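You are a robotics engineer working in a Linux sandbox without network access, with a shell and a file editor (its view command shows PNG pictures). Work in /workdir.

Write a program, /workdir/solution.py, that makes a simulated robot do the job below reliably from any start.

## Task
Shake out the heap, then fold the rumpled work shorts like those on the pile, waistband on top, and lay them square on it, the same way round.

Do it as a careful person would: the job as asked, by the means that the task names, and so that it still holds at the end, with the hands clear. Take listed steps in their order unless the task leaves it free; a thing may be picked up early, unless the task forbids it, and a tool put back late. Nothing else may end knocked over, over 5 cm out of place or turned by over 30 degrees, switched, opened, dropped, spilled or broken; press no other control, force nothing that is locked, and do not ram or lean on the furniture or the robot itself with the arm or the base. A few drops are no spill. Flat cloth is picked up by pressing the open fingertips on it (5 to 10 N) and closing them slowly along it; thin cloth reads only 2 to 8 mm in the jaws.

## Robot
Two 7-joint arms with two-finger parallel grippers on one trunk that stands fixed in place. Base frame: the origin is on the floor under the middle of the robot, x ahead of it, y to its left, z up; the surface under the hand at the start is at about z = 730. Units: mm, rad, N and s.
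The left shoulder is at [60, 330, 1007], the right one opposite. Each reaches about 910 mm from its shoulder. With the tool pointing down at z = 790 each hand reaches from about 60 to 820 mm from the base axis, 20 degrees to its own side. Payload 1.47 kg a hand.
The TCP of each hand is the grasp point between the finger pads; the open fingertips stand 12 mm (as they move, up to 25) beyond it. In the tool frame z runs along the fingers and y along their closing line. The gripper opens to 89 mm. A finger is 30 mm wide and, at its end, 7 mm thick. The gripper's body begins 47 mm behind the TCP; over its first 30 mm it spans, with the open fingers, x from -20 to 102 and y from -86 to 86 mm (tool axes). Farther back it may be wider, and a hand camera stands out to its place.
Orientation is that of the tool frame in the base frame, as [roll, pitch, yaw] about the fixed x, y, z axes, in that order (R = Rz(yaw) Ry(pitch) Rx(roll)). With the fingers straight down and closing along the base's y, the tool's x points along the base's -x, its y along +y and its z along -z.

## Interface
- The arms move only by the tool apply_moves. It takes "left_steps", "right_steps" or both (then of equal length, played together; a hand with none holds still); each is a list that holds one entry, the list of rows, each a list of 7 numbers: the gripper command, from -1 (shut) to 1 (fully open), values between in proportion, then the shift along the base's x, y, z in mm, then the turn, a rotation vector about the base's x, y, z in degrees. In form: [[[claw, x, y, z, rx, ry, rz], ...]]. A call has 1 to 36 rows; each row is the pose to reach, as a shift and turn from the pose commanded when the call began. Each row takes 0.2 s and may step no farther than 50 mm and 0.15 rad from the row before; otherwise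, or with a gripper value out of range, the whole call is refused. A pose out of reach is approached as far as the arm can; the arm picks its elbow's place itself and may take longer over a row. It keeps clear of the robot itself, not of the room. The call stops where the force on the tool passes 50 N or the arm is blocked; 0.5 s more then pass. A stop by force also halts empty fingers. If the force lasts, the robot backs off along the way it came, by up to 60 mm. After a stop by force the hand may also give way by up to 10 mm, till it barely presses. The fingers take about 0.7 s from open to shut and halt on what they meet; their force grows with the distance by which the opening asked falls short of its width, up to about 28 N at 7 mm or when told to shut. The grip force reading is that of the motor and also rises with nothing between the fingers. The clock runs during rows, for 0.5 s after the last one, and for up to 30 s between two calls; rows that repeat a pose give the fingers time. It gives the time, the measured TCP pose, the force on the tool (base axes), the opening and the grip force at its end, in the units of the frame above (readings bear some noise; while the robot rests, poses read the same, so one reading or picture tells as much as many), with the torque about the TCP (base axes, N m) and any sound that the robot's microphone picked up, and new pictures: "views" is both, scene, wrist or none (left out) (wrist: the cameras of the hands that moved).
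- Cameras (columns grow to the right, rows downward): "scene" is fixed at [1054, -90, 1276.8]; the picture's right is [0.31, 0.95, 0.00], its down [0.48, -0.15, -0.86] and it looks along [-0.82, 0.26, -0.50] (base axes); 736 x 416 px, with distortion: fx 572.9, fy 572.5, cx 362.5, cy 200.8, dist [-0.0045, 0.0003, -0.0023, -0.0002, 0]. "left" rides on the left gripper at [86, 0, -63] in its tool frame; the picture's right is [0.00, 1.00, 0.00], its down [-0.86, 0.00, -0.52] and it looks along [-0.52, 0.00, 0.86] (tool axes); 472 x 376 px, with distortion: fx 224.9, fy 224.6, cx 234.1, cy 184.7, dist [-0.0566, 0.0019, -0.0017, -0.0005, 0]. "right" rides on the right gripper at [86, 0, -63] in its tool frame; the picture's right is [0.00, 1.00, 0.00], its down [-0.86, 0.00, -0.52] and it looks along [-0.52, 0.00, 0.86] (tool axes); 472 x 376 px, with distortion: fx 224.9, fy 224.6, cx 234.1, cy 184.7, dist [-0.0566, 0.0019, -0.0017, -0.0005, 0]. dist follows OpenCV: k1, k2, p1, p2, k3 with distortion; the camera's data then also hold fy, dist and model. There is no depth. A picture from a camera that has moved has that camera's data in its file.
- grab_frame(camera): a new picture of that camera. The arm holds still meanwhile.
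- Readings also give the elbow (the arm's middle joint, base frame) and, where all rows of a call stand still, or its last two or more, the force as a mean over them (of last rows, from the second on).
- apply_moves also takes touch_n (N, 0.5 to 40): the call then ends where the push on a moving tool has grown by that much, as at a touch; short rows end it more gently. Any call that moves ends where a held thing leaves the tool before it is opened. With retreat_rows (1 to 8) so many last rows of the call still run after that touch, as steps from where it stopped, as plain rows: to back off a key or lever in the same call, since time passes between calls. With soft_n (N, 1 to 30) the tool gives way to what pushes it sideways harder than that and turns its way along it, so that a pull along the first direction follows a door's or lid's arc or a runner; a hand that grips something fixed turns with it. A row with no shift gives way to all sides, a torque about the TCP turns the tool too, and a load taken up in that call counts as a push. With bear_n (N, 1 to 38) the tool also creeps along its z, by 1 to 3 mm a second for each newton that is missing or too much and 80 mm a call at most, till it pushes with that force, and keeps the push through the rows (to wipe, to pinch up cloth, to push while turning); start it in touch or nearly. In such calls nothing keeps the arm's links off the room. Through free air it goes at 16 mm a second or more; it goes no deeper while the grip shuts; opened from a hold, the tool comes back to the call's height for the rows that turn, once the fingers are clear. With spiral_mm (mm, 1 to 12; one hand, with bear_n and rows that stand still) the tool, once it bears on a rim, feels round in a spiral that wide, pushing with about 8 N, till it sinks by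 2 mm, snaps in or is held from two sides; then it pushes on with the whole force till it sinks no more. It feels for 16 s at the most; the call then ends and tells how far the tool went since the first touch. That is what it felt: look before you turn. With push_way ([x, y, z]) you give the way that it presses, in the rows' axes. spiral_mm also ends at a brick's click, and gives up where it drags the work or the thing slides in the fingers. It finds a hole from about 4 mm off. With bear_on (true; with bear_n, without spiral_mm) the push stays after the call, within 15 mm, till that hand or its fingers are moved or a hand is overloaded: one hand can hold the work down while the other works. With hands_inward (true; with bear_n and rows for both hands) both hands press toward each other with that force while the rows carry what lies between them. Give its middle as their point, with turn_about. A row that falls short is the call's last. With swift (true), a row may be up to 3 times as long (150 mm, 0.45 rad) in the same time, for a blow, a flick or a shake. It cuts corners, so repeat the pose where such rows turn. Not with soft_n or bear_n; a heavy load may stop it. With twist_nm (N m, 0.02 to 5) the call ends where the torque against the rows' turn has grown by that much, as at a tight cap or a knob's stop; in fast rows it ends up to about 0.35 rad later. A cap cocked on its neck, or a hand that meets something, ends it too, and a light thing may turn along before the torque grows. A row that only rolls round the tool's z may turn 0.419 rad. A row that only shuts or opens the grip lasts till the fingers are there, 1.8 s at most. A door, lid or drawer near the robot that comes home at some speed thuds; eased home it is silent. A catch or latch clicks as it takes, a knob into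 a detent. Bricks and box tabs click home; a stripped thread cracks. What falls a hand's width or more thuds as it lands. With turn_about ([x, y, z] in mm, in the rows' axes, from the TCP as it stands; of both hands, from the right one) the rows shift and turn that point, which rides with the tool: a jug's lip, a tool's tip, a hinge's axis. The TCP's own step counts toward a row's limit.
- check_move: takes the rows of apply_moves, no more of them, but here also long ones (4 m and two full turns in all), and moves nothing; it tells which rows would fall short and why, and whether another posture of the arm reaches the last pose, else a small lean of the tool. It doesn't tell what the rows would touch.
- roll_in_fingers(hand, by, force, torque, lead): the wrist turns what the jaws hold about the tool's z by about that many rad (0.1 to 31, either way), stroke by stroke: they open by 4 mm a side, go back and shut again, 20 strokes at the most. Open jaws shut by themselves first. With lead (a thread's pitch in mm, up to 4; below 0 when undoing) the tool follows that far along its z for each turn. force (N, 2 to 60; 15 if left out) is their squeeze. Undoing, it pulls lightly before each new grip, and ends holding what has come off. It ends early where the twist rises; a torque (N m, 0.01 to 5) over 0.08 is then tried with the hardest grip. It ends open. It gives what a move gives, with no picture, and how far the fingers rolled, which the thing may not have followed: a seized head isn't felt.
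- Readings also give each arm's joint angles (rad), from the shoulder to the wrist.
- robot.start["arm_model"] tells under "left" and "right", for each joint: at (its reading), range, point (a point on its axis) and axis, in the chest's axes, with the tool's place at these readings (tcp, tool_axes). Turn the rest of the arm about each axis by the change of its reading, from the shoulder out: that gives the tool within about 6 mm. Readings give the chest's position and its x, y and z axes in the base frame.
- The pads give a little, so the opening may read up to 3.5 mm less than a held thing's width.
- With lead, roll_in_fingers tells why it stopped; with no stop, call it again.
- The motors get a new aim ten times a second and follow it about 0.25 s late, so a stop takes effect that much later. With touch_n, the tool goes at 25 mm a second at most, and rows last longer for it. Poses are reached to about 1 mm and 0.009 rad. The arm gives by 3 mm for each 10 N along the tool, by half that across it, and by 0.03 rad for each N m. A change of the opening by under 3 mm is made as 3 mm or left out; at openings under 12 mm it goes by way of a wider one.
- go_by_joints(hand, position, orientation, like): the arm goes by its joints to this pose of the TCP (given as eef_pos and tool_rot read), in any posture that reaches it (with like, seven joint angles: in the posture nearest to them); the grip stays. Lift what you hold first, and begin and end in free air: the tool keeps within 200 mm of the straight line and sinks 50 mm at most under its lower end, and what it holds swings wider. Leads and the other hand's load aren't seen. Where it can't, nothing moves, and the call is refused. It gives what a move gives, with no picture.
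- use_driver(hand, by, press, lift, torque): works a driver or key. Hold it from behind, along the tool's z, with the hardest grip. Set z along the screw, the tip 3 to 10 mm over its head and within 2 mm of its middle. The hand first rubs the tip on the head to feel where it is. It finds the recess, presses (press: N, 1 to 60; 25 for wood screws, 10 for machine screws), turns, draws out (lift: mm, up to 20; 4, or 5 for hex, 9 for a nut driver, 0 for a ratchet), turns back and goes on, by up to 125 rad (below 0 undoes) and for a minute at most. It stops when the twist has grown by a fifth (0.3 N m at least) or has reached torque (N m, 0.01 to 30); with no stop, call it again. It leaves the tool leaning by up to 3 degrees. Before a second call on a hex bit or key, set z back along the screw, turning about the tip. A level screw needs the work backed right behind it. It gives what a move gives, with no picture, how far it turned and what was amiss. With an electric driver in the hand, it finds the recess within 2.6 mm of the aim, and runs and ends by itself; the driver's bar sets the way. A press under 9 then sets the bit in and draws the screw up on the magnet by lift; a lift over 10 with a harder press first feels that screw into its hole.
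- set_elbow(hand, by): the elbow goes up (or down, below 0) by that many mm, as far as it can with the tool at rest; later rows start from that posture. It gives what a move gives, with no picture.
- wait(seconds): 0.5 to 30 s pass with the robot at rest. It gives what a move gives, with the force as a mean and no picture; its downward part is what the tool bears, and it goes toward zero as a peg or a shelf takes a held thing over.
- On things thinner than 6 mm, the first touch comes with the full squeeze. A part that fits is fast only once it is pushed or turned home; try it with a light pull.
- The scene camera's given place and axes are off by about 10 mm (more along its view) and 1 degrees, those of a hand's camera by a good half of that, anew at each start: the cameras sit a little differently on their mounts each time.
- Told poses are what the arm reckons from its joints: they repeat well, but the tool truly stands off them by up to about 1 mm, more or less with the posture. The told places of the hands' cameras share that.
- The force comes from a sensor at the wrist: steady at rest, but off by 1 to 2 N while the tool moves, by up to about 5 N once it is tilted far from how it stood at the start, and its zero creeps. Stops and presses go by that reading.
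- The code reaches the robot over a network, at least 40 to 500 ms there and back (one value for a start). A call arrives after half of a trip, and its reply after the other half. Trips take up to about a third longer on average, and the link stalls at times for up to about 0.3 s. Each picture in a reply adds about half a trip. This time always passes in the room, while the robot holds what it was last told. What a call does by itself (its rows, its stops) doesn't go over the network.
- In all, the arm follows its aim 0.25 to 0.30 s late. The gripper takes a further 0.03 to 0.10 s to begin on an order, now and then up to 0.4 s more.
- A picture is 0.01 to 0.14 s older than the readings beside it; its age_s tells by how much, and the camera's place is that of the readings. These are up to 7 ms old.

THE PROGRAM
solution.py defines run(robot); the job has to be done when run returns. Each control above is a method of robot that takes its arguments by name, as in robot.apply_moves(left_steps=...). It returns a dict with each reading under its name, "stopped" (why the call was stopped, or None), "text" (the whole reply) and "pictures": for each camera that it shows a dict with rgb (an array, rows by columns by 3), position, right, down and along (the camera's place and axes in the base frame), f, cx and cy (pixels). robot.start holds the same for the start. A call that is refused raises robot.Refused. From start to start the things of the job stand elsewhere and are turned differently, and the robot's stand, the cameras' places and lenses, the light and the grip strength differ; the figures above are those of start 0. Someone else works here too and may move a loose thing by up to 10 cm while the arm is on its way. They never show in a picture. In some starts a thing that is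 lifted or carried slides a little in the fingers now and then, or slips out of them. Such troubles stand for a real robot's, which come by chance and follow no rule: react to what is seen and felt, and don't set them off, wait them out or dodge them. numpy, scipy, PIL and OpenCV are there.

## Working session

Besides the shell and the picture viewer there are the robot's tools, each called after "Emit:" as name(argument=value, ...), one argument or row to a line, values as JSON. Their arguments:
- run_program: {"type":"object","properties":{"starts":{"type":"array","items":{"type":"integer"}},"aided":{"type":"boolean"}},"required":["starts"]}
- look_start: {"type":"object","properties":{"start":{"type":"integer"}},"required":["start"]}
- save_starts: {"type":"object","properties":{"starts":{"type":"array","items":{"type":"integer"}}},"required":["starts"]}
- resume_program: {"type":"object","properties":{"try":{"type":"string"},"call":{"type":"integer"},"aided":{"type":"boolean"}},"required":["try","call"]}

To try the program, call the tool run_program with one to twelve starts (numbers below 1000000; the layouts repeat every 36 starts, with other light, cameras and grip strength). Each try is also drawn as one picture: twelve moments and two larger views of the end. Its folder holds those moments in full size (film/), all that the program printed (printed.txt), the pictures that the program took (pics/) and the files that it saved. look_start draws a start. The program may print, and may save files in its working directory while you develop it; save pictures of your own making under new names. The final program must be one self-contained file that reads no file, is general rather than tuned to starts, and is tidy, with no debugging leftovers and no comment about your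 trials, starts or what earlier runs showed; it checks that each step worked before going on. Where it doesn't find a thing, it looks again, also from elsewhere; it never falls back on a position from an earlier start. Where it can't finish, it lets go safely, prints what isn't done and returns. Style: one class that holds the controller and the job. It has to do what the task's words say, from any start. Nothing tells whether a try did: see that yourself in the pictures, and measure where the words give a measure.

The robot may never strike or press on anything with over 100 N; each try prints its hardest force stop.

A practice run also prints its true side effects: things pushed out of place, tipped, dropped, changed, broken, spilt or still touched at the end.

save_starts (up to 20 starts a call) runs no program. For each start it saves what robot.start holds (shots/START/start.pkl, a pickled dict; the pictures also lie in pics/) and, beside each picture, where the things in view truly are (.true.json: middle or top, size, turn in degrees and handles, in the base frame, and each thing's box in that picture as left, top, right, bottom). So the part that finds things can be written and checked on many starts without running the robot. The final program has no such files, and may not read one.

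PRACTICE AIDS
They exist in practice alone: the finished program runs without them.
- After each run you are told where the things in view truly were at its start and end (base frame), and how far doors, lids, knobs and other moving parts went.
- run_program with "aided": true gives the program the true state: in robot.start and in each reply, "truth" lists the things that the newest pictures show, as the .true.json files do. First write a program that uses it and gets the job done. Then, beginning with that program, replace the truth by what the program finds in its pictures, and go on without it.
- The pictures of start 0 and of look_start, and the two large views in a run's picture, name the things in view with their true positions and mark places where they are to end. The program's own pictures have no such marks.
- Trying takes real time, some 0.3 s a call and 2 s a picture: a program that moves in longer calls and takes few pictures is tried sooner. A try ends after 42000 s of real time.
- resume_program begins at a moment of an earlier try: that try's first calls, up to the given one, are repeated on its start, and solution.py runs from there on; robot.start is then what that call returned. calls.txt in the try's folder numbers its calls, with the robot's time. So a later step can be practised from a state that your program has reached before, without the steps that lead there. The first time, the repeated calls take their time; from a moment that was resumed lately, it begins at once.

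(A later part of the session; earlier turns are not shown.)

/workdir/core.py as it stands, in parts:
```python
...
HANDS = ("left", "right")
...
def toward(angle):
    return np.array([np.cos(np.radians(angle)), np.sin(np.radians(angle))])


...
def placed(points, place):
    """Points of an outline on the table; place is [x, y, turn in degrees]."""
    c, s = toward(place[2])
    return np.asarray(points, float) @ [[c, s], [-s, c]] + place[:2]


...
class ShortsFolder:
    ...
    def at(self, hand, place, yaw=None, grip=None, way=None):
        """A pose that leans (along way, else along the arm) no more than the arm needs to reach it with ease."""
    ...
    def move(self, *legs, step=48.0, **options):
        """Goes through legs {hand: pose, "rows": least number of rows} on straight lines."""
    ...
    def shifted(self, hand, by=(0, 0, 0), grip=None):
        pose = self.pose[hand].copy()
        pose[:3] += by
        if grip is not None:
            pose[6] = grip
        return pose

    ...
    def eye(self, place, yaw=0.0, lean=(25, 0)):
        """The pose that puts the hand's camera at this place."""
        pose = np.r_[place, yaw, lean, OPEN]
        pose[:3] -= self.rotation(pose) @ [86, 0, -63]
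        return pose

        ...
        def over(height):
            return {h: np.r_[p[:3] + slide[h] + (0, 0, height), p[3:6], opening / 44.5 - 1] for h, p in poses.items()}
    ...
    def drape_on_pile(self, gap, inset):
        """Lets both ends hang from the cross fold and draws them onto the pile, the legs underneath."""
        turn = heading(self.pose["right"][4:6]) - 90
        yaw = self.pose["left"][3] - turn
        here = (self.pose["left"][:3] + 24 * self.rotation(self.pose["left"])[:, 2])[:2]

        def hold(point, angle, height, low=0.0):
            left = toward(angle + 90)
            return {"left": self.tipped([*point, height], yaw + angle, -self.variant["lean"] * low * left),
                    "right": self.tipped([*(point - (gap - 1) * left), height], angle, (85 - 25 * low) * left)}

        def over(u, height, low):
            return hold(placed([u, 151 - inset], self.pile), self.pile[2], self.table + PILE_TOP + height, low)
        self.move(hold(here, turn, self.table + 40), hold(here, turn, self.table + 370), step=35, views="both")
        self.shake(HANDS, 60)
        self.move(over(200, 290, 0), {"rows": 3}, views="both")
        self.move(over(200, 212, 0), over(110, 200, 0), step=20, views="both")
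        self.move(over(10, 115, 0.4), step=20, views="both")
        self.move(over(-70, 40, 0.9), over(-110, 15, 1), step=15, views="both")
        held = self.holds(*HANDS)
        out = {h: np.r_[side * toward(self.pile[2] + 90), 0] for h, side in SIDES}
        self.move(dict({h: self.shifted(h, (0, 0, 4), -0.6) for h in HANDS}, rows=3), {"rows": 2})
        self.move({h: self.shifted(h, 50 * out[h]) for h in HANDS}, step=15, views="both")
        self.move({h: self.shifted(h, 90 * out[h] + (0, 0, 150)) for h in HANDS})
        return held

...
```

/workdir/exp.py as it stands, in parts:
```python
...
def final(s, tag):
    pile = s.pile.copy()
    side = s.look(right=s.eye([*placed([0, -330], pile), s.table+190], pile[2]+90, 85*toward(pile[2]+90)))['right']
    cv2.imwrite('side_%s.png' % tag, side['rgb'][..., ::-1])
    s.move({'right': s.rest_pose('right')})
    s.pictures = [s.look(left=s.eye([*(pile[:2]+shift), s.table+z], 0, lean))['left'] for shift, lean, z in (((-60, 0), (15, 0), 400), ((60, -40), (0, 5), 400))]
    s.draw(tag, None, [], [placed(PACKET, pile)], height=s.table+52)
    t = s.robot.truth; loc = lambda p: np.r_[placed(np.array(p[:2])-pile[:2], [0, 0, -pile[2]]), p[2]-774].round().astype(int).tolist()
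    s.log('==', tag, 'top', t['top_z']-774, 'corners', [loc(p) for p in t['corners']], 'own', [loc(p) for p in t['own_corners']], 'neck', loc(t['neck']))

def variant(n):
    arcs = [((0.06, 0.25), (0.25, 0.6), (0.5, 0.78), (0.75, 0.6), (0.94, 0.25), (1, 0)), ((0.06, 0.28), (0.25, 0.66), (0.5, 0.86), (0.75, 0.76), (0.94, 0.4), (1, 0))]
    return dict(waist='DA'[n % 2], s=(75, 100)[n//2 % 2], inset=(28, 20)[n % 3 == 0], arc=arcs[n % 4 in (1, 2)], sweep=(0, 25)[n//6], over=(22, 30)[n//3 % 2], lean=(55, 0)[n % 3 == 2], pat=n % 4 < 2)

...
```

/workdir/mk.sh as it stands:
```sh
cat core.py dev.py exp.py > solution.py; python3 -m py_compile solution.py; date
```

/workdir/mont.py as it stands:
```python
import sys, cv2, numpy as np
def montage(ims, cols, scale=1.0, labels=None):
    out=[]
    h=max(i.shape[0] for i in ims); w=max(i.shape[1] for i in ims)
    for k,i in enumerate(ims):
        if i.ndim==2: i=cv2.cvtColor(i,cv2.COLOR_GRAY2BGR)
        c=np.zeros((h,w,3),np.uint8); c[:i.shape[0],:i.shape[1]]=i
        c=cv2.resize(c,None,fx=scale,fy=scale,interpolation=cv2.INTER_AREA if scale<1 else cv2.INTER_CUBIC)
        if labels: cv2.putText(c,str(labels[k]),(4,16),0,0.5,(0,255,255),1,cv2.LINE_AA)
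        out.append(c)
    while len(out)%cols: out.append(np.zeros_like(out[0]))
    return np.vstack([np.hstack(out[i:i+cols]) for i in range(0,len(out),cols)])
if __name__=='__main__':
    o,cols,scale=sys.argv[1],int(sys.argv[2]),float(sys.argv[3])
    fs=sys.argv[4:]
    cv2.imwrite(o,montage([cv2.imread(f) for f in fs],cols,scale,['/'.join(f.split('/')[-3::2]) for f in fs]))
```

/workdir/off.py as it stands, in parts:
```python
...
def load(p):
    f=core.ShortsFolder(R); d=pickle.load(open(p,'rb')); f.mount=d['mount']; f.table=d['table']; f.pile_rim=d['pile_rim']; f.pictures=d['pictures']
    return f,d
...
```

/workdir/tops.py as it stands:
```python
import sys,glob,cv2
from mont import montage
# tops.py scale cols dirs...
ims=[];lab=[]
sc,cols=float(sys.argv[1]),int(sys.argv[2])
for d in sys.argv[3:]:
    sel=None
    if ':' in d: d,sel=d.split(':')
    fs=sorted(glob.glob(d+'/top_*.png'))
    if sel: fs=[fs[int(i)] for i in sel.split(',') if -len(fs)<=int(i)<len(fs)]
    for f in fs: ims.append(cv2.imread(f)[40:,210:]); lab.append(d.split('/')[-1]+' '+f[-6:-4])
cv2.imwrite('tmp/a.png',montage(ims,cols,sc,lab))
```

Emit:
run_program(
  starts=[4,8,1,3],
  aided=true,
)

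```text
start 4: the program ran to its end; ended at 172 s after 61 calls; force stops 0; side effects: none; picture: runs/018_start4/film.png
truly, at the start (base frame, mm): blue work shorts middle [544.0, 224.0, 763.0], its own corners (two of the hem, then the upper outer ends) [[494.0, 234.0, 731.0], [499.0, 115.0, 731.0], [607.0, 102.0, 733.0], [634.0, 252.0, 733.0]], the middle of its top edge [562.0, 147.0, 731.0], 18% lying open
truly, at the end (base frame, mm): blue work shorts middle [544.0, 224.0, 763.0], its own corners (two of the hem, then the upper outer ends) [[494.0, 234.0, 731.0], [499.0, 115.0, 731.0], [607.0, 102.0, 733.0], [634.0, 252.0, 733.0]], the middle of its top edge [562.0, 147.0, 731.0], 18% lying open; folded blue work shorts middle [595.0, 674.0, 766.0], turned -79.0 degrees; folded blue work shorts middle [590.0, 678.0, 750.0], turned -82.0 degrees; clothes board middle [598.0, 680.0, 736.0], turned -80.0 degrees
table 730.3 729.9 -77.0 [594. 674.  10.]

start 8: the program ran to its end; ended at 146 s after 59 calls; force stops 0; side effects: none; picture: runs/018_start8/film.png
truly, at the start (base frame, mm): blue work shorts middle [545.0, 196.0, 763.0], its own corners (two of the hem, then the upper outer ends) [[596.0, 187.0, 731.0], [591.0, 305.0, 731.0], [482.0, 318.0, 733.0], [456.0, 169.0, 733.0]], the middle of its top edge [528.0, 274.0, 731.0], 18% lying open; folded blue work shorts middle [508.0, 689.0, 766.0], turned -97.0 degrees; clothes board middle [512.0, 694.0, 736.0], turned -98.0 degrees; folded blue work shorts middle [501.0, 697.0, 750.0], turned -99.0 degrees
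truly, at the end (base frame, mm): blue work shorts middle [545.0, 196.0, 763.0], its own corners (two of the hem, then the upper outer ends) [[596.0, 187.0, 731.0], [591.0, 305.0, 731.0], [482.0, 318.0, 733.0], [456.0, 169.0, 733.0]], the middle of its top edge [528.0, 274.0, 731.0], 18% lying open; folded blue work shorts middle [508.0, 689.0, 766.0], turned -97.0 degrees; folded blue work shorts middle [501.0, 697.0, 750.0], turned -99.0 degrees; clothes board middle [512.0, 694.0, 736.0], turned -98.0 degrees
table 730.9 730.5 -76.0 [509. 690.  -7.]

start 1: the program ran to its end; ended at 177 s after 62 calls; force stops 0; side effects: none; picture: runs/018_start1/film.png
truly, at the start (base frame, mm): blue work shorts middle [544.0, 224.0, 763.0], its own corners (two of the hem, then the upper outer ends) [[494.0, 234.0, 731.0], [499.0, 115.0, 731.0], [607.0, 102.0, 733.0], [634.0, 252.0, 733.0]], the middle of its top edge [562.0, 147.0, 731.0], 18% lying open
truly, at the end (base frame, mm): blue work shorts middle [544.0, 224.0, 763.0], its own corners (two of the hem, then the upper outer ends) [[494.0, 234.0, 731.0], [499.0, 115.0, 731.0], [607.0, 102.0, 733.0], [634.0, 252.0, 733.0]], the middle of its top edge [562.0, 147.0, 731.0], 18% lying open; folded blue work shorts middle [493.0, 676.0, 766.0], turned -67.0 degrees; folded blue work shorts middle [478.0, 687.0, 750.0], turned -70.0 degrees; clothes board middle [494.0, 682.0, 736.0], turned -69.0 degrees
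table 730.2 729.9 -78.0 [494. 678.  23.]
room [476. 706.  17.] [476.0, 707.0, 766.0]
True [451. 570. -10.] [450.0, 570.0, 766.0]
True [494. 676.  22.] [493.0, 676.0, 766.0]

start 3: the program ran to its end; ended at 130 s after 49 calls; force stops 0; side effects: none; picture: runs/018_start3/film.png
truly, at the start (base frame, mm): blue work shorts middle [533.0, 217.0, 763.0], its own corners (two of the hem, then the upper outer ends) [[511.0, 264.0, 731.0], [502.0, 151.0, 731.0], [501.0, 158.0, 761.0], [476.0, 222.0, 732.0]], the middle of its top edge [554.0, 130.0, 782.0], 20% lying open; folded blue work shorts middle [515.0, 604.0, 766.0], turned -109.0 degrees; folded blue work shorts middle [519.0, 617.0, 750.0], turned -112.0 degrees; clothes board middle [521.0, 607.0, 736.0], turned -110.0 degrees
truly, at the end (base frame, mm): blue work shorts middle [533.0, 217.0, 763.0], its own corners (two of the hem, then the upper outer ends) [[511.0, 264.0, 731.0], [502.0, 151.0, 731.0], [501.0, 158.0, 761.0], [476.0, 222.0, 732.0]], the middle of its top edge [554.0, 130.0, 782.0], 20% lying open; folded blue work shorts middle [512.0, 606.0, 766.0], turned -108.0 degrees; folded blue work shorts middle [515.0, 618.0, 750.0], turned -111.0 degrees; clothes board middle [517.0, 610.0, 736.0], turned -109.0 degrees
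table 730.7 730.4 -78.0 [517. 606. -20.]
room [548. 690.  -5.] [548.0, 690.0, 766.0]
True [457. 574. -12.] [455.0, 573.0, 766.0]
True [512. 607. -19.] [512.0, 606.0, 766.0]
```

```bash
cd /workdir; sed -n '/== half fold/,$p' runs/018_start4/log.txt | sed 's/F\[[^]]*\]//g; s/apply//; s/ w[0-9./]*//g' | cut -c1-210; grep -c "out of reach" runs/018_start*/log.txt
```

```text
== half fold [[649, 350, 894, -24, 0, 0, -1], [349, 436, 896, 87, 2, 35, -1], [649, -14], [349, -114]]
#21   t62.5 r5 l[649, 351, 994]  e330 q[-0.1, 0.0, -0.5] r[350, 436, 998]  e-89 q[0.5, -0.3, -0.3]
#22   t64.9 r3 l[649, 351, 894]  e331 q[-0.1, 0.0, -0.5] r[349, 436, 897]  e-93 q[0.5, -0.3, -0.3]
#23   t68.5 r4 l[649, 260, 1016]  e337 q[0.4, -0.2, -0.0] r[346, 303, 1074]  e-169 q[0.5, -0.3, -0.2]
#24   t70.4 r2 l[649, 169, 1048]  e303 q[0.3, -0.2, 0.4] r[349, 168, 1126]  e-206 q[0.5, -0.2, -0.4]
#25   t72.3 r2 l[648, 77, 1015]  e267 q[0.3, -0.2, 0.7] r[349, 27, 1075]  e-298 q[0.4, 0.0, -0.7]
#26   t75.4 r4 l[648, -14, 905]  e221 q[0.3, -0.3, 1.1] r[352, -112, 906]  e-322 q[0.2, 0.1, -0.9]
#27   t79.2 r5 l[647, -29, 966]  e203 q[0.2, -0.2, 1.1] r[351, -127, 966]  e-335 q[0.2, 0.1, -1.0]
#28   t83.6 r7 l[480, 481, 1100]  e340 q[-0.1, -0.0, -0.3] r[480, -259, 1050]  e-325 q[0.1, 0.0, 0.1]
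== z [[490, 144, 894, 0, 0, 0, -1], [490, -83], [0, 0]]
#29   t86.1 r4 l[490, 145, 994]  e310 q[0.3, 0.0, 0.4]
#30   t87.7 r3 l[490, 145, 894]  e307 q[0.3, -0.0, 0.4]
#31   t88.9 r2 l[490, 144, 908]  e307 q[0.3, -0.0, 0.4]
#32   t92.0 r3 r[490, -186, 1043]  e-345 q[-0.2, 1.3, -0.8]
#33   t93.8 r2 r[491, -187, 872]  e-352 q[-0.2, 1.4, -1.2]
#34   t95.6 r2 r[490, -107, 873]  e-326 q[-0.1, 1.5, -1.1]
#35   t99.0 r4 r[490, -107, 876]  e-326 q[-0.1, 1.5, -1.1]
#36   t101.4 r3 l[490, 145, 1124]  e310 q[0.3, 0.0, 0.4] r[490, -106, 1102]  e-333 q[-0.1, 1.5, -0.6]
#37  {'swift': True} t104.2 r4 l[490, 145, 1124]  e310 q[0.3, 0.0, 0.4] r[490, -106, 1103]  e-333 q[-0.1, 1.5, -0.6]
#38   t107.7 r4 l[670, 508, 1087]  e401 q[0.1, -0.1, -0.5] r[620, 262, 1066]  e-195 q[0.2, 1.8, -0.6]
#39   t110.8 r4 l[584, 527, 998]  e384 q[0.1, -0.0, -0.5] r[532, 282, 976]  e-193 q[0.3, 2.2, -1.0]
#40   t113.2 r3 l[488, 556, 911]  e415 q[0.1, 0.3, -0.9] r[434, 303, 896]  e-171 q[0.3, 2.4, -1.2]
#41   t116.6 r4 l[373, 592, 803]  e519 q[0.0, 0.4, -1.3] r[318, 331, 801]  e-118 q[0.2, 2.7, -1.4]
#42   t118.6 r2 l[373, 592, 807]  e518 q[0.0, 0.4, -1.2] r[318, 331, 805]  e-119 q[0.2, 2.7, -1.4]
#43   t120.5 r3 l[384, 641, 807]  e543 q[0.0, 0.3, -1.2] r[308, 282, 805]  e-144 q[0.2, 2.8, -1.4]
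#44   t122.8 r2 l[397, 707, 920]  e581 q[0.1, 0.4, -1.0] r[288, 194, 956]  e-265 q[0.3, 2.4, -1.0] left hand out of reach, approached as far as the arm can: row 4 (row 4: the arm is stretched; short by 43.0 mm 
#45   t127.1 r6 r[392, 156, 828]  e-189 q[-0.0, 2.5, -3.0]
#46   t133.3 r6 r[480, -259, 1049]  e-332 q[-0.0, -0.0, 0.2]
#47   t136.8 r3 l[324, 370, 850]  e257 q[0.6, 0.2, -0.5]
#48  {'touch_n': 7} t139.0 r2 l[324, 370, 818]  e273 q[0.6, 0.2, -0.5]
#49   t141.2 r2 l[339, 459, 848]  e278 q[0.3, 0.2, -0.8]
#50  {'touch_n': 7} t143.4 r2 l[339, 459, 816]  e296 q[0.3, 0.1, -0.7]
#51   t145.8 r2 l[360, 557, 849]  e335 q[0.2, 0.0, -0.9]
#52  {'touch_n': 7} t148.1 r2 l[360, 557, 816]  e353 q[0.2, 0.0, -0.9]
#53   t152.2 r4 l[440, 566, 849]  e380 q[0.3, -0.0, 0.8]
#54  {'touch_n': 7} t154.5 r2 l[439, 566, 816]  e398 q[0.4, -0.1, 0.9]
#55   t156.9 r3 l[562, 540, 849]  e426 q[0.4, -0.2, 1.1]
#56  {'touch_n': 7} t159.2 r3 l[562, 540, 816]  e435 q[0.4, -0.2, 1.1]
#57   t163.3 r5 l[561, 396, 848]  e405 q[0.7, -0.3, -0.1]
#58  {'touch_n': 7} t165.6 r5 l[562, 396, 816]  e414 q[0.7, -0.4, -0.1]
#59   t167.3 r2 l[562, 395, 937]  e376 q[0.8, -0.2, -0.2]
#60   t170.0 r3 l[480, 479, 1101]  e320 q[0.6, 0.1, -0.4] r[479, -260, 1050]  e-333 q[-0.0, -0.0, 0.2]
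#61 go_by {'hand': 'left'} t172.0 r2 l[480, 480, 1100]  e335 q[0.1, 0.0, -0.3]
runs/018_start1/log.txt:0
runs/018_start3/log.txt:0
runs/018_start4/log.txt:1
runs/018_start8/log.txt:2
```

```bash
cd /workdir && grep "out of reach" runs/018_start8/log.txt | cut -c1-300; python3 - <<'E'
s=open('core.py').read()
a='''        self.move({h: self.shifted(h, 90 * out[h] + (0, 0, 150)) for h in HANDS})
'''
b='''        self.move({h: self.shifted(h, 10 * out[h] + (0, 0, 50)) for h in HANDS},
                  {h: self.at(h, self.pose[h][:3] + 70 * out[h] + (0, 0, 220)) for h in HANDS})
'''
assert a in s
open('core.py','w').write(s.replace(a,b))
s=open('exp.py').read()
s=s.replace("s.eye([*placed([0, -330], pile), s.table+190], pile[2]+90, 85*toward(pile[2]+90))","s.eye([*placed([0, -330], pile), s.table+230], pile[2]+80, 70*toward(pile[2]+80))")
open('exp.py','w').write(s)
E
sh mk.sh
```

```text
#23 apply  t58.9 r1 l[648, 236, 1024] F[0.0, 0.0, -0.3] w0.0/22 e332 q[0.4, -0.2, 0.1] r[345, 292, 1078] F[0.4, 0.0, -0.3] w0.0/21 e-176 q[0.5, -0.3, -0.2] right hand out of reach, approached as far as the arm can: row 1 (row 1: the arm would meet the other arm; short by 25.0 mm and 0.052 rad)
#37 apply  t92.3 r4 l[670, 506, 1088] F[-0.1, -0.1, 0.0] w0.0/21 e400 q[-0.0, 0.0, -0.5] r[620, 263, 1067] F[0.9, -0.1, -1.0] w0.0/23 e-200 q[0.3, 1.8, -0.6] left hand out of reach, approached as far as the arm can: row 9 (row 9: the arm is stretched; short by 4.0 mm and 0.0 rad)
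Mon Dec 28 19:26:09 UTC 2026
```

```bash
cd /workdir && python3 - <<'E'
s=open('core.py').read()
a='''yaw + angle, -self.variant["lean"] * low * left),'''
b='''yaw + angle,
                                        10 * (1 - low) * toward(angle) - self.variant["lean"] * low * left),'''
assert a in s
s=s.replace(a,b).replace('self.move(over(200, 290, 0), {"rows": 3}','self.move(over(200, 280, 0), {"rows": 3}')
open('core.py','w').write(s)
E
sh mk.sh; python3 -c "
exec(open('exp.py').read().split('def variant')[1].split('def run')[0].join(['def variant','']))
for n in range(12):
    v=variant(n); v['arc']=v['arc'][2][1]; print(n,v)"
```

```text
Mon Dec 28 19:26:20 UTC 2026
0 {'waist': 'D', 's': 75, 'inset': 20, 'arc': 0.78, 'sweep': 0, 'over': 22, 'lean': 55, 'pat': True}
1 {'waist': 'A', 's': 75, 'inset': 28, 'arc': 0.86, 'sweep': 0, 'over': 22, 'lean': 55, 'pat': True}
2 {'waist': 'D', 's': 100, 'inset': 28, 'arc': 0.86, 'sweep': 0, 'over': 22, 'lean': 0, 'pat': False}
3 {'waist': 'A', 's': 100, 'inset': 20, 'arc': 0.78, 'sweep': 0, 'over': 30, 'lean': 55, 'pat': False}
4 {'waist': 'D', 's': 75, 'inset': 28, 'arc': 0.78, 'sweep': 0, 'over': 30, 'lean': 55, 'pat': True}
5 {'waist': 'A', 's': 75, 'inset': 28, 'arc': 0.86, 'sweep': 0, 'over': 30, 'lean': 0, 'pat': True}
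6 {'waist': 'D', 's': 100, 'inset': 20, 'arc': 0.86, 'sweep': 25, 'over': 22, 'lean': 55, 'pat': False}
7 {'waist': 'A', 's': 100, 'inset': 28, 'arc': 0.78, 'sweep': 25, 'over': 22, 'lean': 55, 'pat': False}
8 {'waist': 'D', 's': 75, 'inset': 28, 'arc': 0.78, 'sweep': 25, 'over': 22, 'lean': 0, 'pat': True}
9 {'waist': 'A', 's': 75, 'inset': 20, 'arc': 0.86, 'sweep': 25, 'over': 30, 'lean': 55, 'pat': True}
10 {'waist': 'D', 's': 100, 'inset': 28, 'arc': 0.86, 'sweep': 25, 'over': 30, 'lean': 55, 'pat': False}
11 {'waist': 'A', 's': 100, 'inset': 28, 'arc': 0.78, 'sweep': 25, 'over': 30, 'lean': 0, 'pat': False}
```

Emit:
run_program(
  starts=[0,1,2,3,4,5,6,7,8,9,10,11],
  aided=true,
)

```text
start 0: the program ran to its end; ended at 417 s after 160 calls; force stops 0; side effects: none; picture: runs/019_start0/film.png
truly, at the start (base frame, mm): blue work shorts middle [545.0, 196.0, 763.0], its own corners (two of the hem, then the upper outer ends) [[596.0, 187.0, 731.0], [591.0, 305.0, 731.0], [482.0, 318.0, 733.0], [456.0, 169.0, 733.0]], the middle of its top edge [528.0, 273.0, 731.0], 18% lying open
truly, at the end (base frame, mm): blue work shorts middle [452.0, 121.0, 753.0], its own corners (two of the hem, then the upper outer ends) [[559.0, 302.0, 741.0], [574.0, 187.0, 732.0], [563.0, 111.0, 739.0], [567.0, 171.0, 738.0]], the middle of its top edge [502.0, 163.0, 737.0], 22% lying open
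not unfolded

start 1: the program ran to its end; ended at 571 s after 205 calls; force stops 0; side effects: none; picture: runs/019_start1/film.png
truly, at the start (base frame, mm): blue work shorts middle [544.0, 224.0, 763.0], its own corners (two of the hem, then the upper outer ends) [[494.0, 234.0, 731.0], [499.0, 115.0, 731.0], [607.0, 102.0, 733.0], [634.0, 252.0, 733.0]], the middle of its top edge [562.0, 147.0, 731.0], 18% lying open
truly, at the end (base frame, mm): blue work shorts middle [473.0, 641.0, 782.0], its own corners (two of the hem, then the upper outer ends) [[572.0, 576.0, 789.0], [583.0, 523.0, 750.0], [613.0, 656.0, 815.0], [626.0, 680.0, 783.0]], the middle of its top edge [581.0, 794.0, 786.0], 31% lying open; folded blue work shorts middle [493.0, 676.0, 766.0], turned -68.0 degrees; folded blue work shorts middle [479.0, 687.0, 750.0], turned -71.0 degrees; clothes board middle [494.0, 683.0, 736.0], turned -70.0 degrees
rounds 4 real 4352

start 2: the program ran to its end; ended at 449 s after 184 calls; force stops 0; side effects: none; picture: runs/019_start2/film.png
truly, at the start (base frame, mm): blue work shorts middle [533.0, 217.0, 763.0], its own corners (two of the hem, then the upper outer ends) [[511.0, 264.0, 731.0], [502.0, 151.0, 731.0], [501.0, 158.0, 761.0], [476.0, 222.0, 732.0]], the middle of its top edge [554.0, 130.0, 782.0], 20% lying open
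truly, at the end (base frame, mm): blue work shorts middle [470.0, 594.0, 784.0], its own corners (two of the hem, then the upper outer ends) [[534.0, 444.0, 789.0], [547.0, 446.0, 755.0], [610.0, 579.0, 805.0], [614.0, 597.0, 776.0]], the middle of its top edge [606.0, 728.0, 788.0], 31% lying open; folded blue work shorts middle [485.0, 607.0, 766.0], turned -81.0 degrees; folded blue work shorts middle [479.0, 610.0, 750.0], turned -84.0 degrees; clothes board middle [488.0, 613.0, 736.0], turned -82.0 degrees
rounds 4 real 4085

start 3: the program ran to its end; ended at 655 s after 235 calls; force stops 0; side effects: none; picture: runs/019_start3/film.png
truly, at the start (base frame, mm): blue work shorts middle [533.0, 217.0, 763.0], its own corners (two of the hem, then the upper outer ends) [[511.0, 264.0, 731.0], [502.0, 151.0, 731.0], [501.0, 158.0, 761.0], [476.0, 222.0, 732.0]], the middle of its top edge [554.0, 130.0, 782.0], 20% lying open; folded blue work shorts middle [515.0, 604.0, 766.0], turned -109.0 degrees; folded blue work shorts middle [519.0, 617.0, 750.0], turned -112.0 degrees; clothes board middle [521.0, 607.0, 736.0], turned -110.0 degrees
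truly, at the end (base frame, mm): blue work shorts middle [491.0, 612.0, 784.0], its own corners (two of the hem, then the upper outer ends) [[449.0, 423.0, 744.0], [506.0, 465.0, 795.0], [621.0, 533.0, 775.0], [614.0, 511.0, 798.0]], the middle of its top edge [676.0, 697.0, 785.0], 33% lying open; folded blue work shorts middle [503.0, 607.0, 766.0], turned -109.0 degrees; folded blue work shorts middle [507.0, 620.0, 750.0], turned -111.0 degrees; clothes board middle [509.0, 610.0, 736.0], turned -110.0 degrees
rounds 9 real 6100

start 4: the program ran to its end; ended at 789 s after 251 calls; force stops 0; side effects: none; picture: runs/019_start4/film.png
truly, at the start (base frame, mm): blue work shorts middle [544.0, 224.0, 763.0], its own corners (two of the hem, then the upper outer ends) [[494.0, 234.0, 731.0], [499.0, 115.0, 731.0], [607.0, 102.0, 733.0], [634.0, 252.0, 733.0]], the middle of its top edge [562.0, 147.0, 731.0], 18% lying open
truly, at the end (base frame, mm): blue work shorts middle [590.0, 676.0, 786.0], its own corners (two of the hem, then the upper outer ends) [[651.0, 566.0, 779.0], [683.0, 516.0, 771.0], [725.0, 622.0, 778.0], [716.0, 676.0, 797.0]], the middle of its top edge [697.0, 811.0, 776.0], 30% lying open; folded blue work shorts middle [591.0, 675.0, 766.0], turned -79.0 degrees; folded blue work shorts middle [585.0, 680.0, 750.0], turned -81.0 degrees; clothes board middle [594.0, 681.0, 736.0], turned -80.0 degrees
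rounds 8 real 6082

start 5: the program ran to its end; ended at 754 s after 266 calls; force stops 0; side effects: none; picture: runs/019_start5/film.png
truly, at the start (base frame, mm): blue work shorts middle [545.0, 196.0, 763.0], its own corners (two of the hem, then the upper outer ends) [[596.0, 187.0, 731.0], [591.0, 305.0, 731.0], [482.0, 318.0, 733.0], [456.0, 169.0, 733.0]], the middle of its top edge [528.0, 274.0, 731.0], 18% lying open; folded blue work shorts middle [486.0, 564.0, 766.0], turned -83.0 degrees
truly, at the end (base frame, mm): blue work shorts middle [469.0, 572.0, 784.0], its own corners (two of the hem, then the upper outer ends) [[518.0, 414.0, 775.0], [538.0, 406.0, 797.0], [609.0, 531.0, 776.0], [603.0, 547.0, 802.0]], the middle of its top edge [598.0, 728.0, 778.0], 31% lying open; folded blue work shorts middle [477.0, 564.0, 766.0], turned -87.0 degrees; folded blue work shorts middle [469.0, 564.0, 750.0], turned -89.0 degrees; clothes board middle [481.0, 570.0, 736.0], turned -88.0 degrees
rounds 10 real 6785

start 6: the program ran to its end; ended at 516 s after 170 calls; force stops 0; side effects: none; picture: runs/019_start6/film.png
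truly, at the start (base frame, mm): blue work shorts middle [545.0, 224.0, 763.0], its own corners (two of the hem, then the upper outer ends) [[494.0, 233.0, 731.0], [499.0, 115.0, 731.0], [608.0, 102.0, 733.0], [634.0, 251.0, 733.0]], the middle of its top edge [562.0, 147.0, 731.0], 18% lying open; folded blue work shorts middle [571.0, 609.0, 766.0], turned -70.0 degrees; folded blue work shorts middle [558.0, 619.0, 750.0], turned -73.0 degrees; clothes board middle [573.0, 616.0, 736.0], turned -72.0 degrees
truly, at the end (base frame, mm): blue work shorts middle [558.0, 600.0, 783.0], its own corners (two of the hem, then the upper outer ends) [[643.0, 444.0, 776.0], [645.0, 452.0, 752.0], [711.0, 617.0, 791.0], [718.0, 636.0, 774.0]], the middle of its top edge [676.0, 759.0, 789.0], 33% lying open; folded blue work shorts middle [571.0, 606.0, 766.0], turned -71.0 degrees; folded blue work shorts middle [560.0, 615.0, 750.0], turned -73.0 degrees; clothes board middle [573.0, 612.0, 736.0], turned -72.0 degrees
rounds 3 real 4254

start 7: the program ran to its end; ended at 384 s after 151 calls; force stops 0; side effects: none; picture: runs/019_start7/film.png
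truly, at the start (base frame, mm): blue work shorts middle [545.0, 196.0, 763.0], its own corners (two of the hem, then the upper outer ends) [[596.0, 187.0, 731.0], [591.0, 305.0, 731.0], [482.0, 318.0, 733.0], [456.0, 169.0, 733.0]], the middle of its top edge [528.0, 273.0, 731.0], 18% lying open; folded blue work shorts middle [522.0, 681.0, 766.0], turned -109.0 degrees; folded blue work shorts middle [525.0, 694.0, 750.0], turned -112.0 degrees; clothes board middle [527.0, 684.0, 736.0], turned -110.0 degrees
truly, at the end (base frame, mm): blue work shorts middle [489.0, 672.0, 784.0], its own corners (two of the hem, then the upper outer ends) [[503.0, 499.0, 792.0], [501.0, 520.0, 774.0], [616.0, 629.0, 831.0], [632.0, 605.0, 779.0]], the middle of its top edge [665.0, 766.0, 788.0], 30% lying open; folded blue work shorts middle [525.0, 675.0, 766.0], turned -109.0 degrees; folded blue work shorts middle [529.0, 688.0, 750.0], turned -111.0 degrees; clothes board middle [531.0, 679.0, 736.0], turned -110.0 degrees
rounds 3 real 3681

start 8: the program ran to its end; ended at 464 s after 158 calls; force stops 0; side effects: none; picture: runs/019_start8/film.png
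truly, at the start (base frame, mm): blue work shorts middle [545.0, 196.0, 763.0], its own corners (two of the hem, then the upper outer ends) [[596.0, 187.0, 731.0], [591.0, 305.0, 731.0], [482.0, 318.0, 733.0], [456.0, 169.0, 733.0]], the middle of its top edge [528.0, 274.0, 731.0], 18% lying open; folded blue work shorts middle [508.0, 689.0, 766.0], turned -97.0 degrees; clothes board middle [512.0, 694.0, 736.0], turned -98.0 degrees; folded blue work shorts middle [501.0, 697.0, 750.0], turned -99.0 degrees
truly, at the end (base frame, mm): blue work shorts middle [558.0, 221.0, 743.0], its own corners (two of the hem, then the upper outer ends) [[703.0, 211.0, 732.0], [266.0, 17.0, 774.0], [453.0, 401.0, 740.0], [618.0, 289.0, 732.0]], the middle of its top edge [637.0, 369.0, 733.0], 46% lying open
not unfolded

start 9: the program ran to its end; ended at 467 s after 158 calls; force stops 0; side effects: none; picture: runs/019_start9/film.png
truly, at the start (base frame, mm): blue work shorts middle [534.0, 217.0, 763.0], its own corners (two of the hem, then the upper outer ends) [[511.0, 264.0, 731.0], [502.0, 151.0, 731.0], [501.0, 157.0, 761.0], [477.0, 222.0, 732.0]], the middle of its top edge [554.0, 129.0, 782.0], 20% lying open
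truly, at the end (base frame, mm): blue work shorts middle [388.0, 297.0, 742.0], its own corners (two of the hem, then the upper outer ends) [[720.0, 376.0, 745.0], [290.0, -57.0, 749.0], [253.0, 392.0, 731.0], [358.0, 459.0, 761.0]], the middle of its top edge [291.0, 482.0, 745.0], 55% lying open
not unfolded

start 10: the program ran to its end; ended at 605 s after 187 calls; force stops 0; side effects: pile board was pushed out of place; picture: runs/019_start10/film.png
truly, at the start (base frame, mm): blue work shorts middle [533.0, 217.0, 763.0], its own corners (two of the hem, then the upper outer ends) [[511.0, 264.0, 731.0], [502.0, 151.0, 731.0], [501.0, 158.0, 761.0], [476.0, 222.0, 732.0]], the middle of its top edge [554.0, 130.0, 782.0], 20% lying open; folded blue work shorts middle [516.0, 607.0, 766.0], turned -90.0 degrees; folded blue work shorts middle [508.0, 605.0, 750.0], turned -92.0 degrees; clothes board middle [520.0, 612.0, 736.0], turned -91.0 degrees
truly, at the end (base frame, mm): blue work shorts middle [420.0, 152.0, 740.0], its own corners (two of the hem, then the upper outer ends) [[290.0, 505.0, 758.0], [778.0, 106.0, 743.0], [342.0, -82.0, 745.0], [402.0, 56.0, 732.0]], the middle of its top edge [287.0, -36.0, 766.0], 65% lying open
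not unfolded

start 11: the program ran to its end; ended at 593 s after 218 calls; force stops 0; side effects: none; picture: runs/019_start11/film.png
truly, at the start (base frame, mm): blue work shorts middle [545.0, 224.0, 763.0], its own corners (two of the hem, then the upper outer ends) [[494.0, 233.0, 731.0], [499.0, 115.0, 731.0], [608.0, 102.0, 733.0], [634.0, 251.0, 733.0]], the middle of its top edge [562.0, 147.0, 731.0], 18% lying open; folded blue work shorts middle [491.0, 562.0, 766.0], turned -89.0 degrees; folded blue work shorts middle [483.0, 559.0, 750.0], turned -92.0 degrees; clothes board middle [495.0, 567.0, 736.0], turned -90.0 degrees
truly, at the end (base frame, mm): blue work shorts middle [480.0, 572.0, 786.0], its own corners (two of the hem, then the upper outer ends) [[511.0, 439.0, 776.0], [533.0, 415.0, 784.0], [600.0, 494.0, 779.0], [609.0, 548.0, 819.0]], the middle of its top edge [611.0, 685.0, 775.0], 29% lying open; folded blue work shorts middle [490.0, 557.0, 766.0], turned -90.0 degrees; folded blue work shorts middle [482.0, 556.0, 750.0], turned -92.0 degrees; clothes board middle [494.0, 563.0, 736.0], turned -91.0 degrees
rounds 6 real 4997
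```

```bash
cd /workdir; cat > fin.py <<'E'
# fin.py RUN tag starts... : crops of the tagged top views round the pile / half fold
import sys,glob,pickle,cv2,numpy as np
from mont import montage
run,tags=sys.argv[1],sys.argv[2].split(',')
ims=[];lab=[]
for s in sys.argv[3:] or sorted((d.split('start')[-1] for d in glob.glob('runs/%s_*'%run)),key=int):
    fs=sorted(glob.glob('runs/%s_start%s/top_*.pkl'%(run,s)))
    ds=[(f,pickle.load(open(f,'rb'))) for f in fs]
    for tag in tags:
        onpile=tag.endswith('*'); t=tag.rstrip('*')
        c=[(f,d) for f,d in ds if d['tag']==t and (d['mask'] is None)==onpile]
        if not c: continue
        f,d=c[-1]; im=cv2.imread(f[:-3]+'png')
        if onpile:
            r,q=int(439-(d['pile'][0]-140)/2),int(629-(d['pile'][1]+260)/2); im=im[r-110:r+110,q-110:q+110]
        else: im=im[120:400,385:575]
        ims.append(im); lab.append('%s %s'%(s,t))
n=len(ims); cols=4 if tags[0].endswith('*') and n<=12 else 6 if n<=12 else 8
cv2.imwrite('tmp/a.png',montage(ims,cols,min(1.7,1500/cols/ims[0].shape[1]),lab))
E
python3 fin.py 019 'patted*'; grep -h "^== \(final\|patted\|pats\)" /dev/null; for s in 1 2 3 4 5 6 7 11; do echo "-- $s"; grep "^== \(final\|patted\|pats\)" runs/019_start$s/log.txt | cut -c4-250 | tr -d ','; done
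```

```text
-- 1
pats [4.2 3.  2.3]
final top 42.0 corners [[-136 -181 6] [26 -195 -13] [120 108 9] [-151 92 12]] own [[39 -122 15] [32 -177 -24] [104 -63 42] [127 -44 13]] neck [124 79 12]
pats [ 7.5  8.4  5.9 -2.8 -0.6  4.4]
patted top 41.0 corners [[-137 -182 3] [26 -195 -13] [120 108 9] [-149 93 6]] own [[39 -122 15] [32 -177 -24] [106 -61 41] [127 -44 9]] neck [124 79 12]
-- 2
final top 42.0 corners [[-122 -174 1] [33 -194 -24] [132 115 8] [-121 117 7]] own [[27 -174 16] [39 -173 -18] [117 -47 34] [124 -32 2]] neck [133 98 15]
pats [ 9.9 11.   9.5 -0.4  0.9  4.9]
patted top 43.0 corners [[-121 -174 2] [33 -194 -24] [132 116 7] [-121 116 5]] own [[27 -174 16] [39 -173 -18] [118 -49 30] [124 -32 2]] neck [133 98 14]
-- 3
final top 39.0 corners [[-108 -168 7] [139 -56 6] [126 149 13] [-130 134 15]] own [[10 -193 -31] [48 -134 22] [133 -31 0] [135 -52 32]] neck [128 140 19]
pats [6.5 7.5 6.2 2.5 3.  4.1]
patted top 35.0 corners [[-109 -168 5] [139 -59 -1] [127 151 7] [-128 134 13]] own [[10 -193 -30] [49 -134 21] [133 -31 1] [135 -54 24]] neck [129 141 11]
-- 4
pats [3.6 3.3 2. ]
final top 45.0 corners [[-130 -126 16] [58 -175 -4] [127 123 4] [-123 135 16]] own [[36 -120 5] [58 -175 -4] [119 -78 4] [122 -26 30]] neck [126 113 3]
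pats [ 6.2  8.   2.2  2.4 -0.1  5.6]
patted top 44.0 corners [[-133 -123 11] [59 -175 -3] [126 122 2] [-120 139 17]] own [[36 -120 5] [59 -175 -3] [119 -78 4] [120 -23 23]] neck [126 113 2]
-- 5
pats [3.9 2.6 2.6]
final top 42.0 corners [[-138 -141 8] [50 -180 18] [126 149 4] [-111 123 12]] own [[35 -161 1] [55 -169 24] [130 -47 1] [121 -30 37]] neck [126 149 4]
pats [8.1 8.4 4.5 4.5 1.5 5.8]
patted top 37.0 corners [[-139 -139 9] [49 -180 18] [124 151 4] [-106 128 15]] own [[35 -161 1] [55 -169 24] [129 -46 2] [124 -30 28]] neck [124 151 4]
-- 6
final top 43.0 corners [[-136 -147 -4] [8 -189 -21] [144 130 13] [-127 127 15]] own [[18 -176 2] [22 -170 -22] [135 -31 26] [148 -17 2]] neck [144 112 20]
pats [9.4 9.6 7.4 1.7 2.2 4. ]
patted top 37.0 corners [[-136 -146 -3] [148 -49 8] [144 133 10] [-121 126 12]] own [[18 -176 3] [22 -170 -22] [135 -33 17] [148 -17 0]] neck [145 114 15]
-- 7
final top 60.0 corners [[-131 -175 2] [38 -176 18] [97 139 10] [-165 90 22]] own [[38 -176 18] [30 -155 0] [97 -13 60] [120 -32 7]] neck [98 131 17]
pats [ 6.8  7.7  4.6 -0.5  2.7  3.2]
patted top 57.0 corners [[-130 -175 3] [38 -176 18] [96 140 7] [-166 89 20]] own [[38 -176 18] [30 -155 0] [99 -13 57] [123 -30 5]] neck [98 132 14]
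-- 11
final top 47.0 corners [[-138 -114 1] [48 -138 4] [116 146 12] [-136 142 11]] own [[20 -118 2] [42 -141 10] [108 -61 4] [115 -8 47]] neck [115 130 1]
pats [5.4 6.5 7.9 4.6 1.1 4. ]
patted top 45.0 corners [[-138 -114 0] [48 -138 4] [115 150 5] [-136 142 9]] own [[20 -118 2] [43 -141 10] [109 -61 5] [115 -8 45]] neck [115 130 1]
```

View /workdir/tmp/a.png

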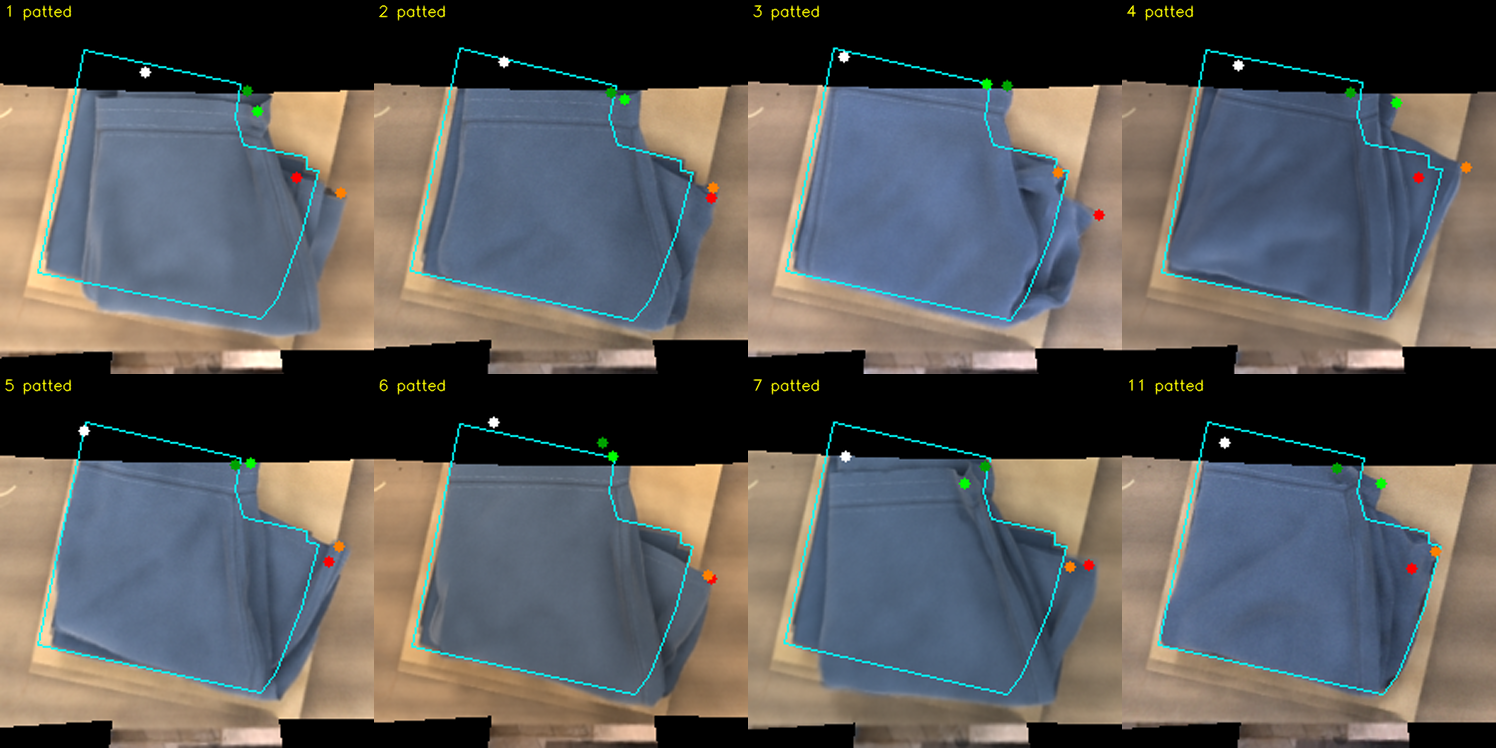

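```bash
cd /workdir && python3 -c "
import cv2
from mont import montage
S=(1,2,3,4,5,6,7,11)
cv2.imwrite('tmp/a.png',montage([cv2.imread('runs/019_start%d/side_patted.png'%s)[30:230,110:370] for s in S],4,1.45,S))"
```

```text
(no output)
```

View /workdir/tmp/a.png

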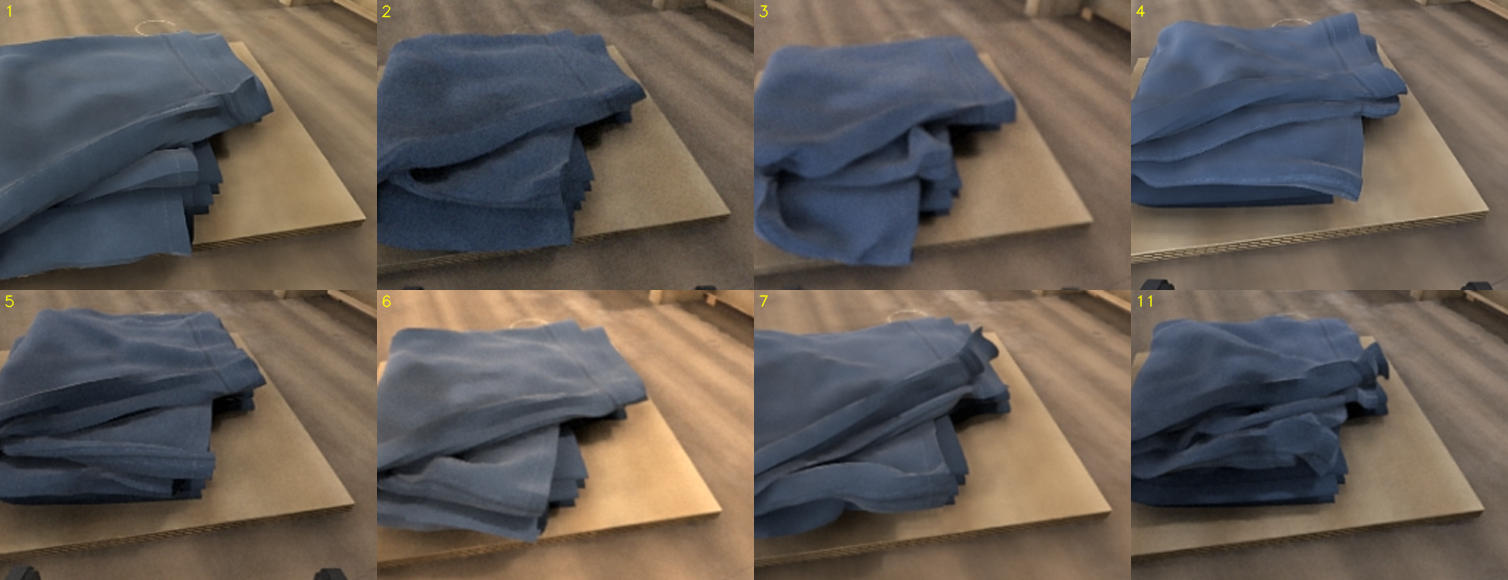

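```bash
cd /workdir
python3 tops.py 0.36 10 runs/019_start0:0,1,2,3,4,5,6,7,8,9 runs/019_start8:0,1,2,3,4,5,6,7,8,9 runs/019_start9:0,1,2,3,4,5,6,7,8,9 runs/019_start10:0,1,2,3,4,5,6,7,8,9 runs/019_start3:0,1,2,3,4,5,6,7,8,9 runs/019_start4:0,1,2,3,4,5,6,7,8,9 runs/019_start5:0,1,2,3,4,5,6,7,8,9; for s in 0 1 2 3 4 5 6 7 8 9 10 11; do echo $s $(grep "^== \(one\|pair\|waist\|half fold\|flat fit\)\|held thing left" runs/019_start$s/log.txt | awk '{if($1=="==")printf "%s ",$2; else printf "(LOST) "}'); done
```

```text
0 one one one one one one one one one one
1 one pair waist flat half waist flat half
2 one pair waist flat half waist flat half
3 one pair one pair one pair one pair waist flat half
4 one pair one pair one pair waist flat waist flat half
5 one one pair one pair one pair one pair waist flat half
6 one pair waist flat half
7 one pair waist flat half
8 one one pair one pair one pair one pair one
9 one pair one pair one pair one pair one pair
10 one pair (LOST) one (LOST) one pair waist flat half (LOST) pair one (LOST) one pair
11 one one pair one pair waist flat half
```

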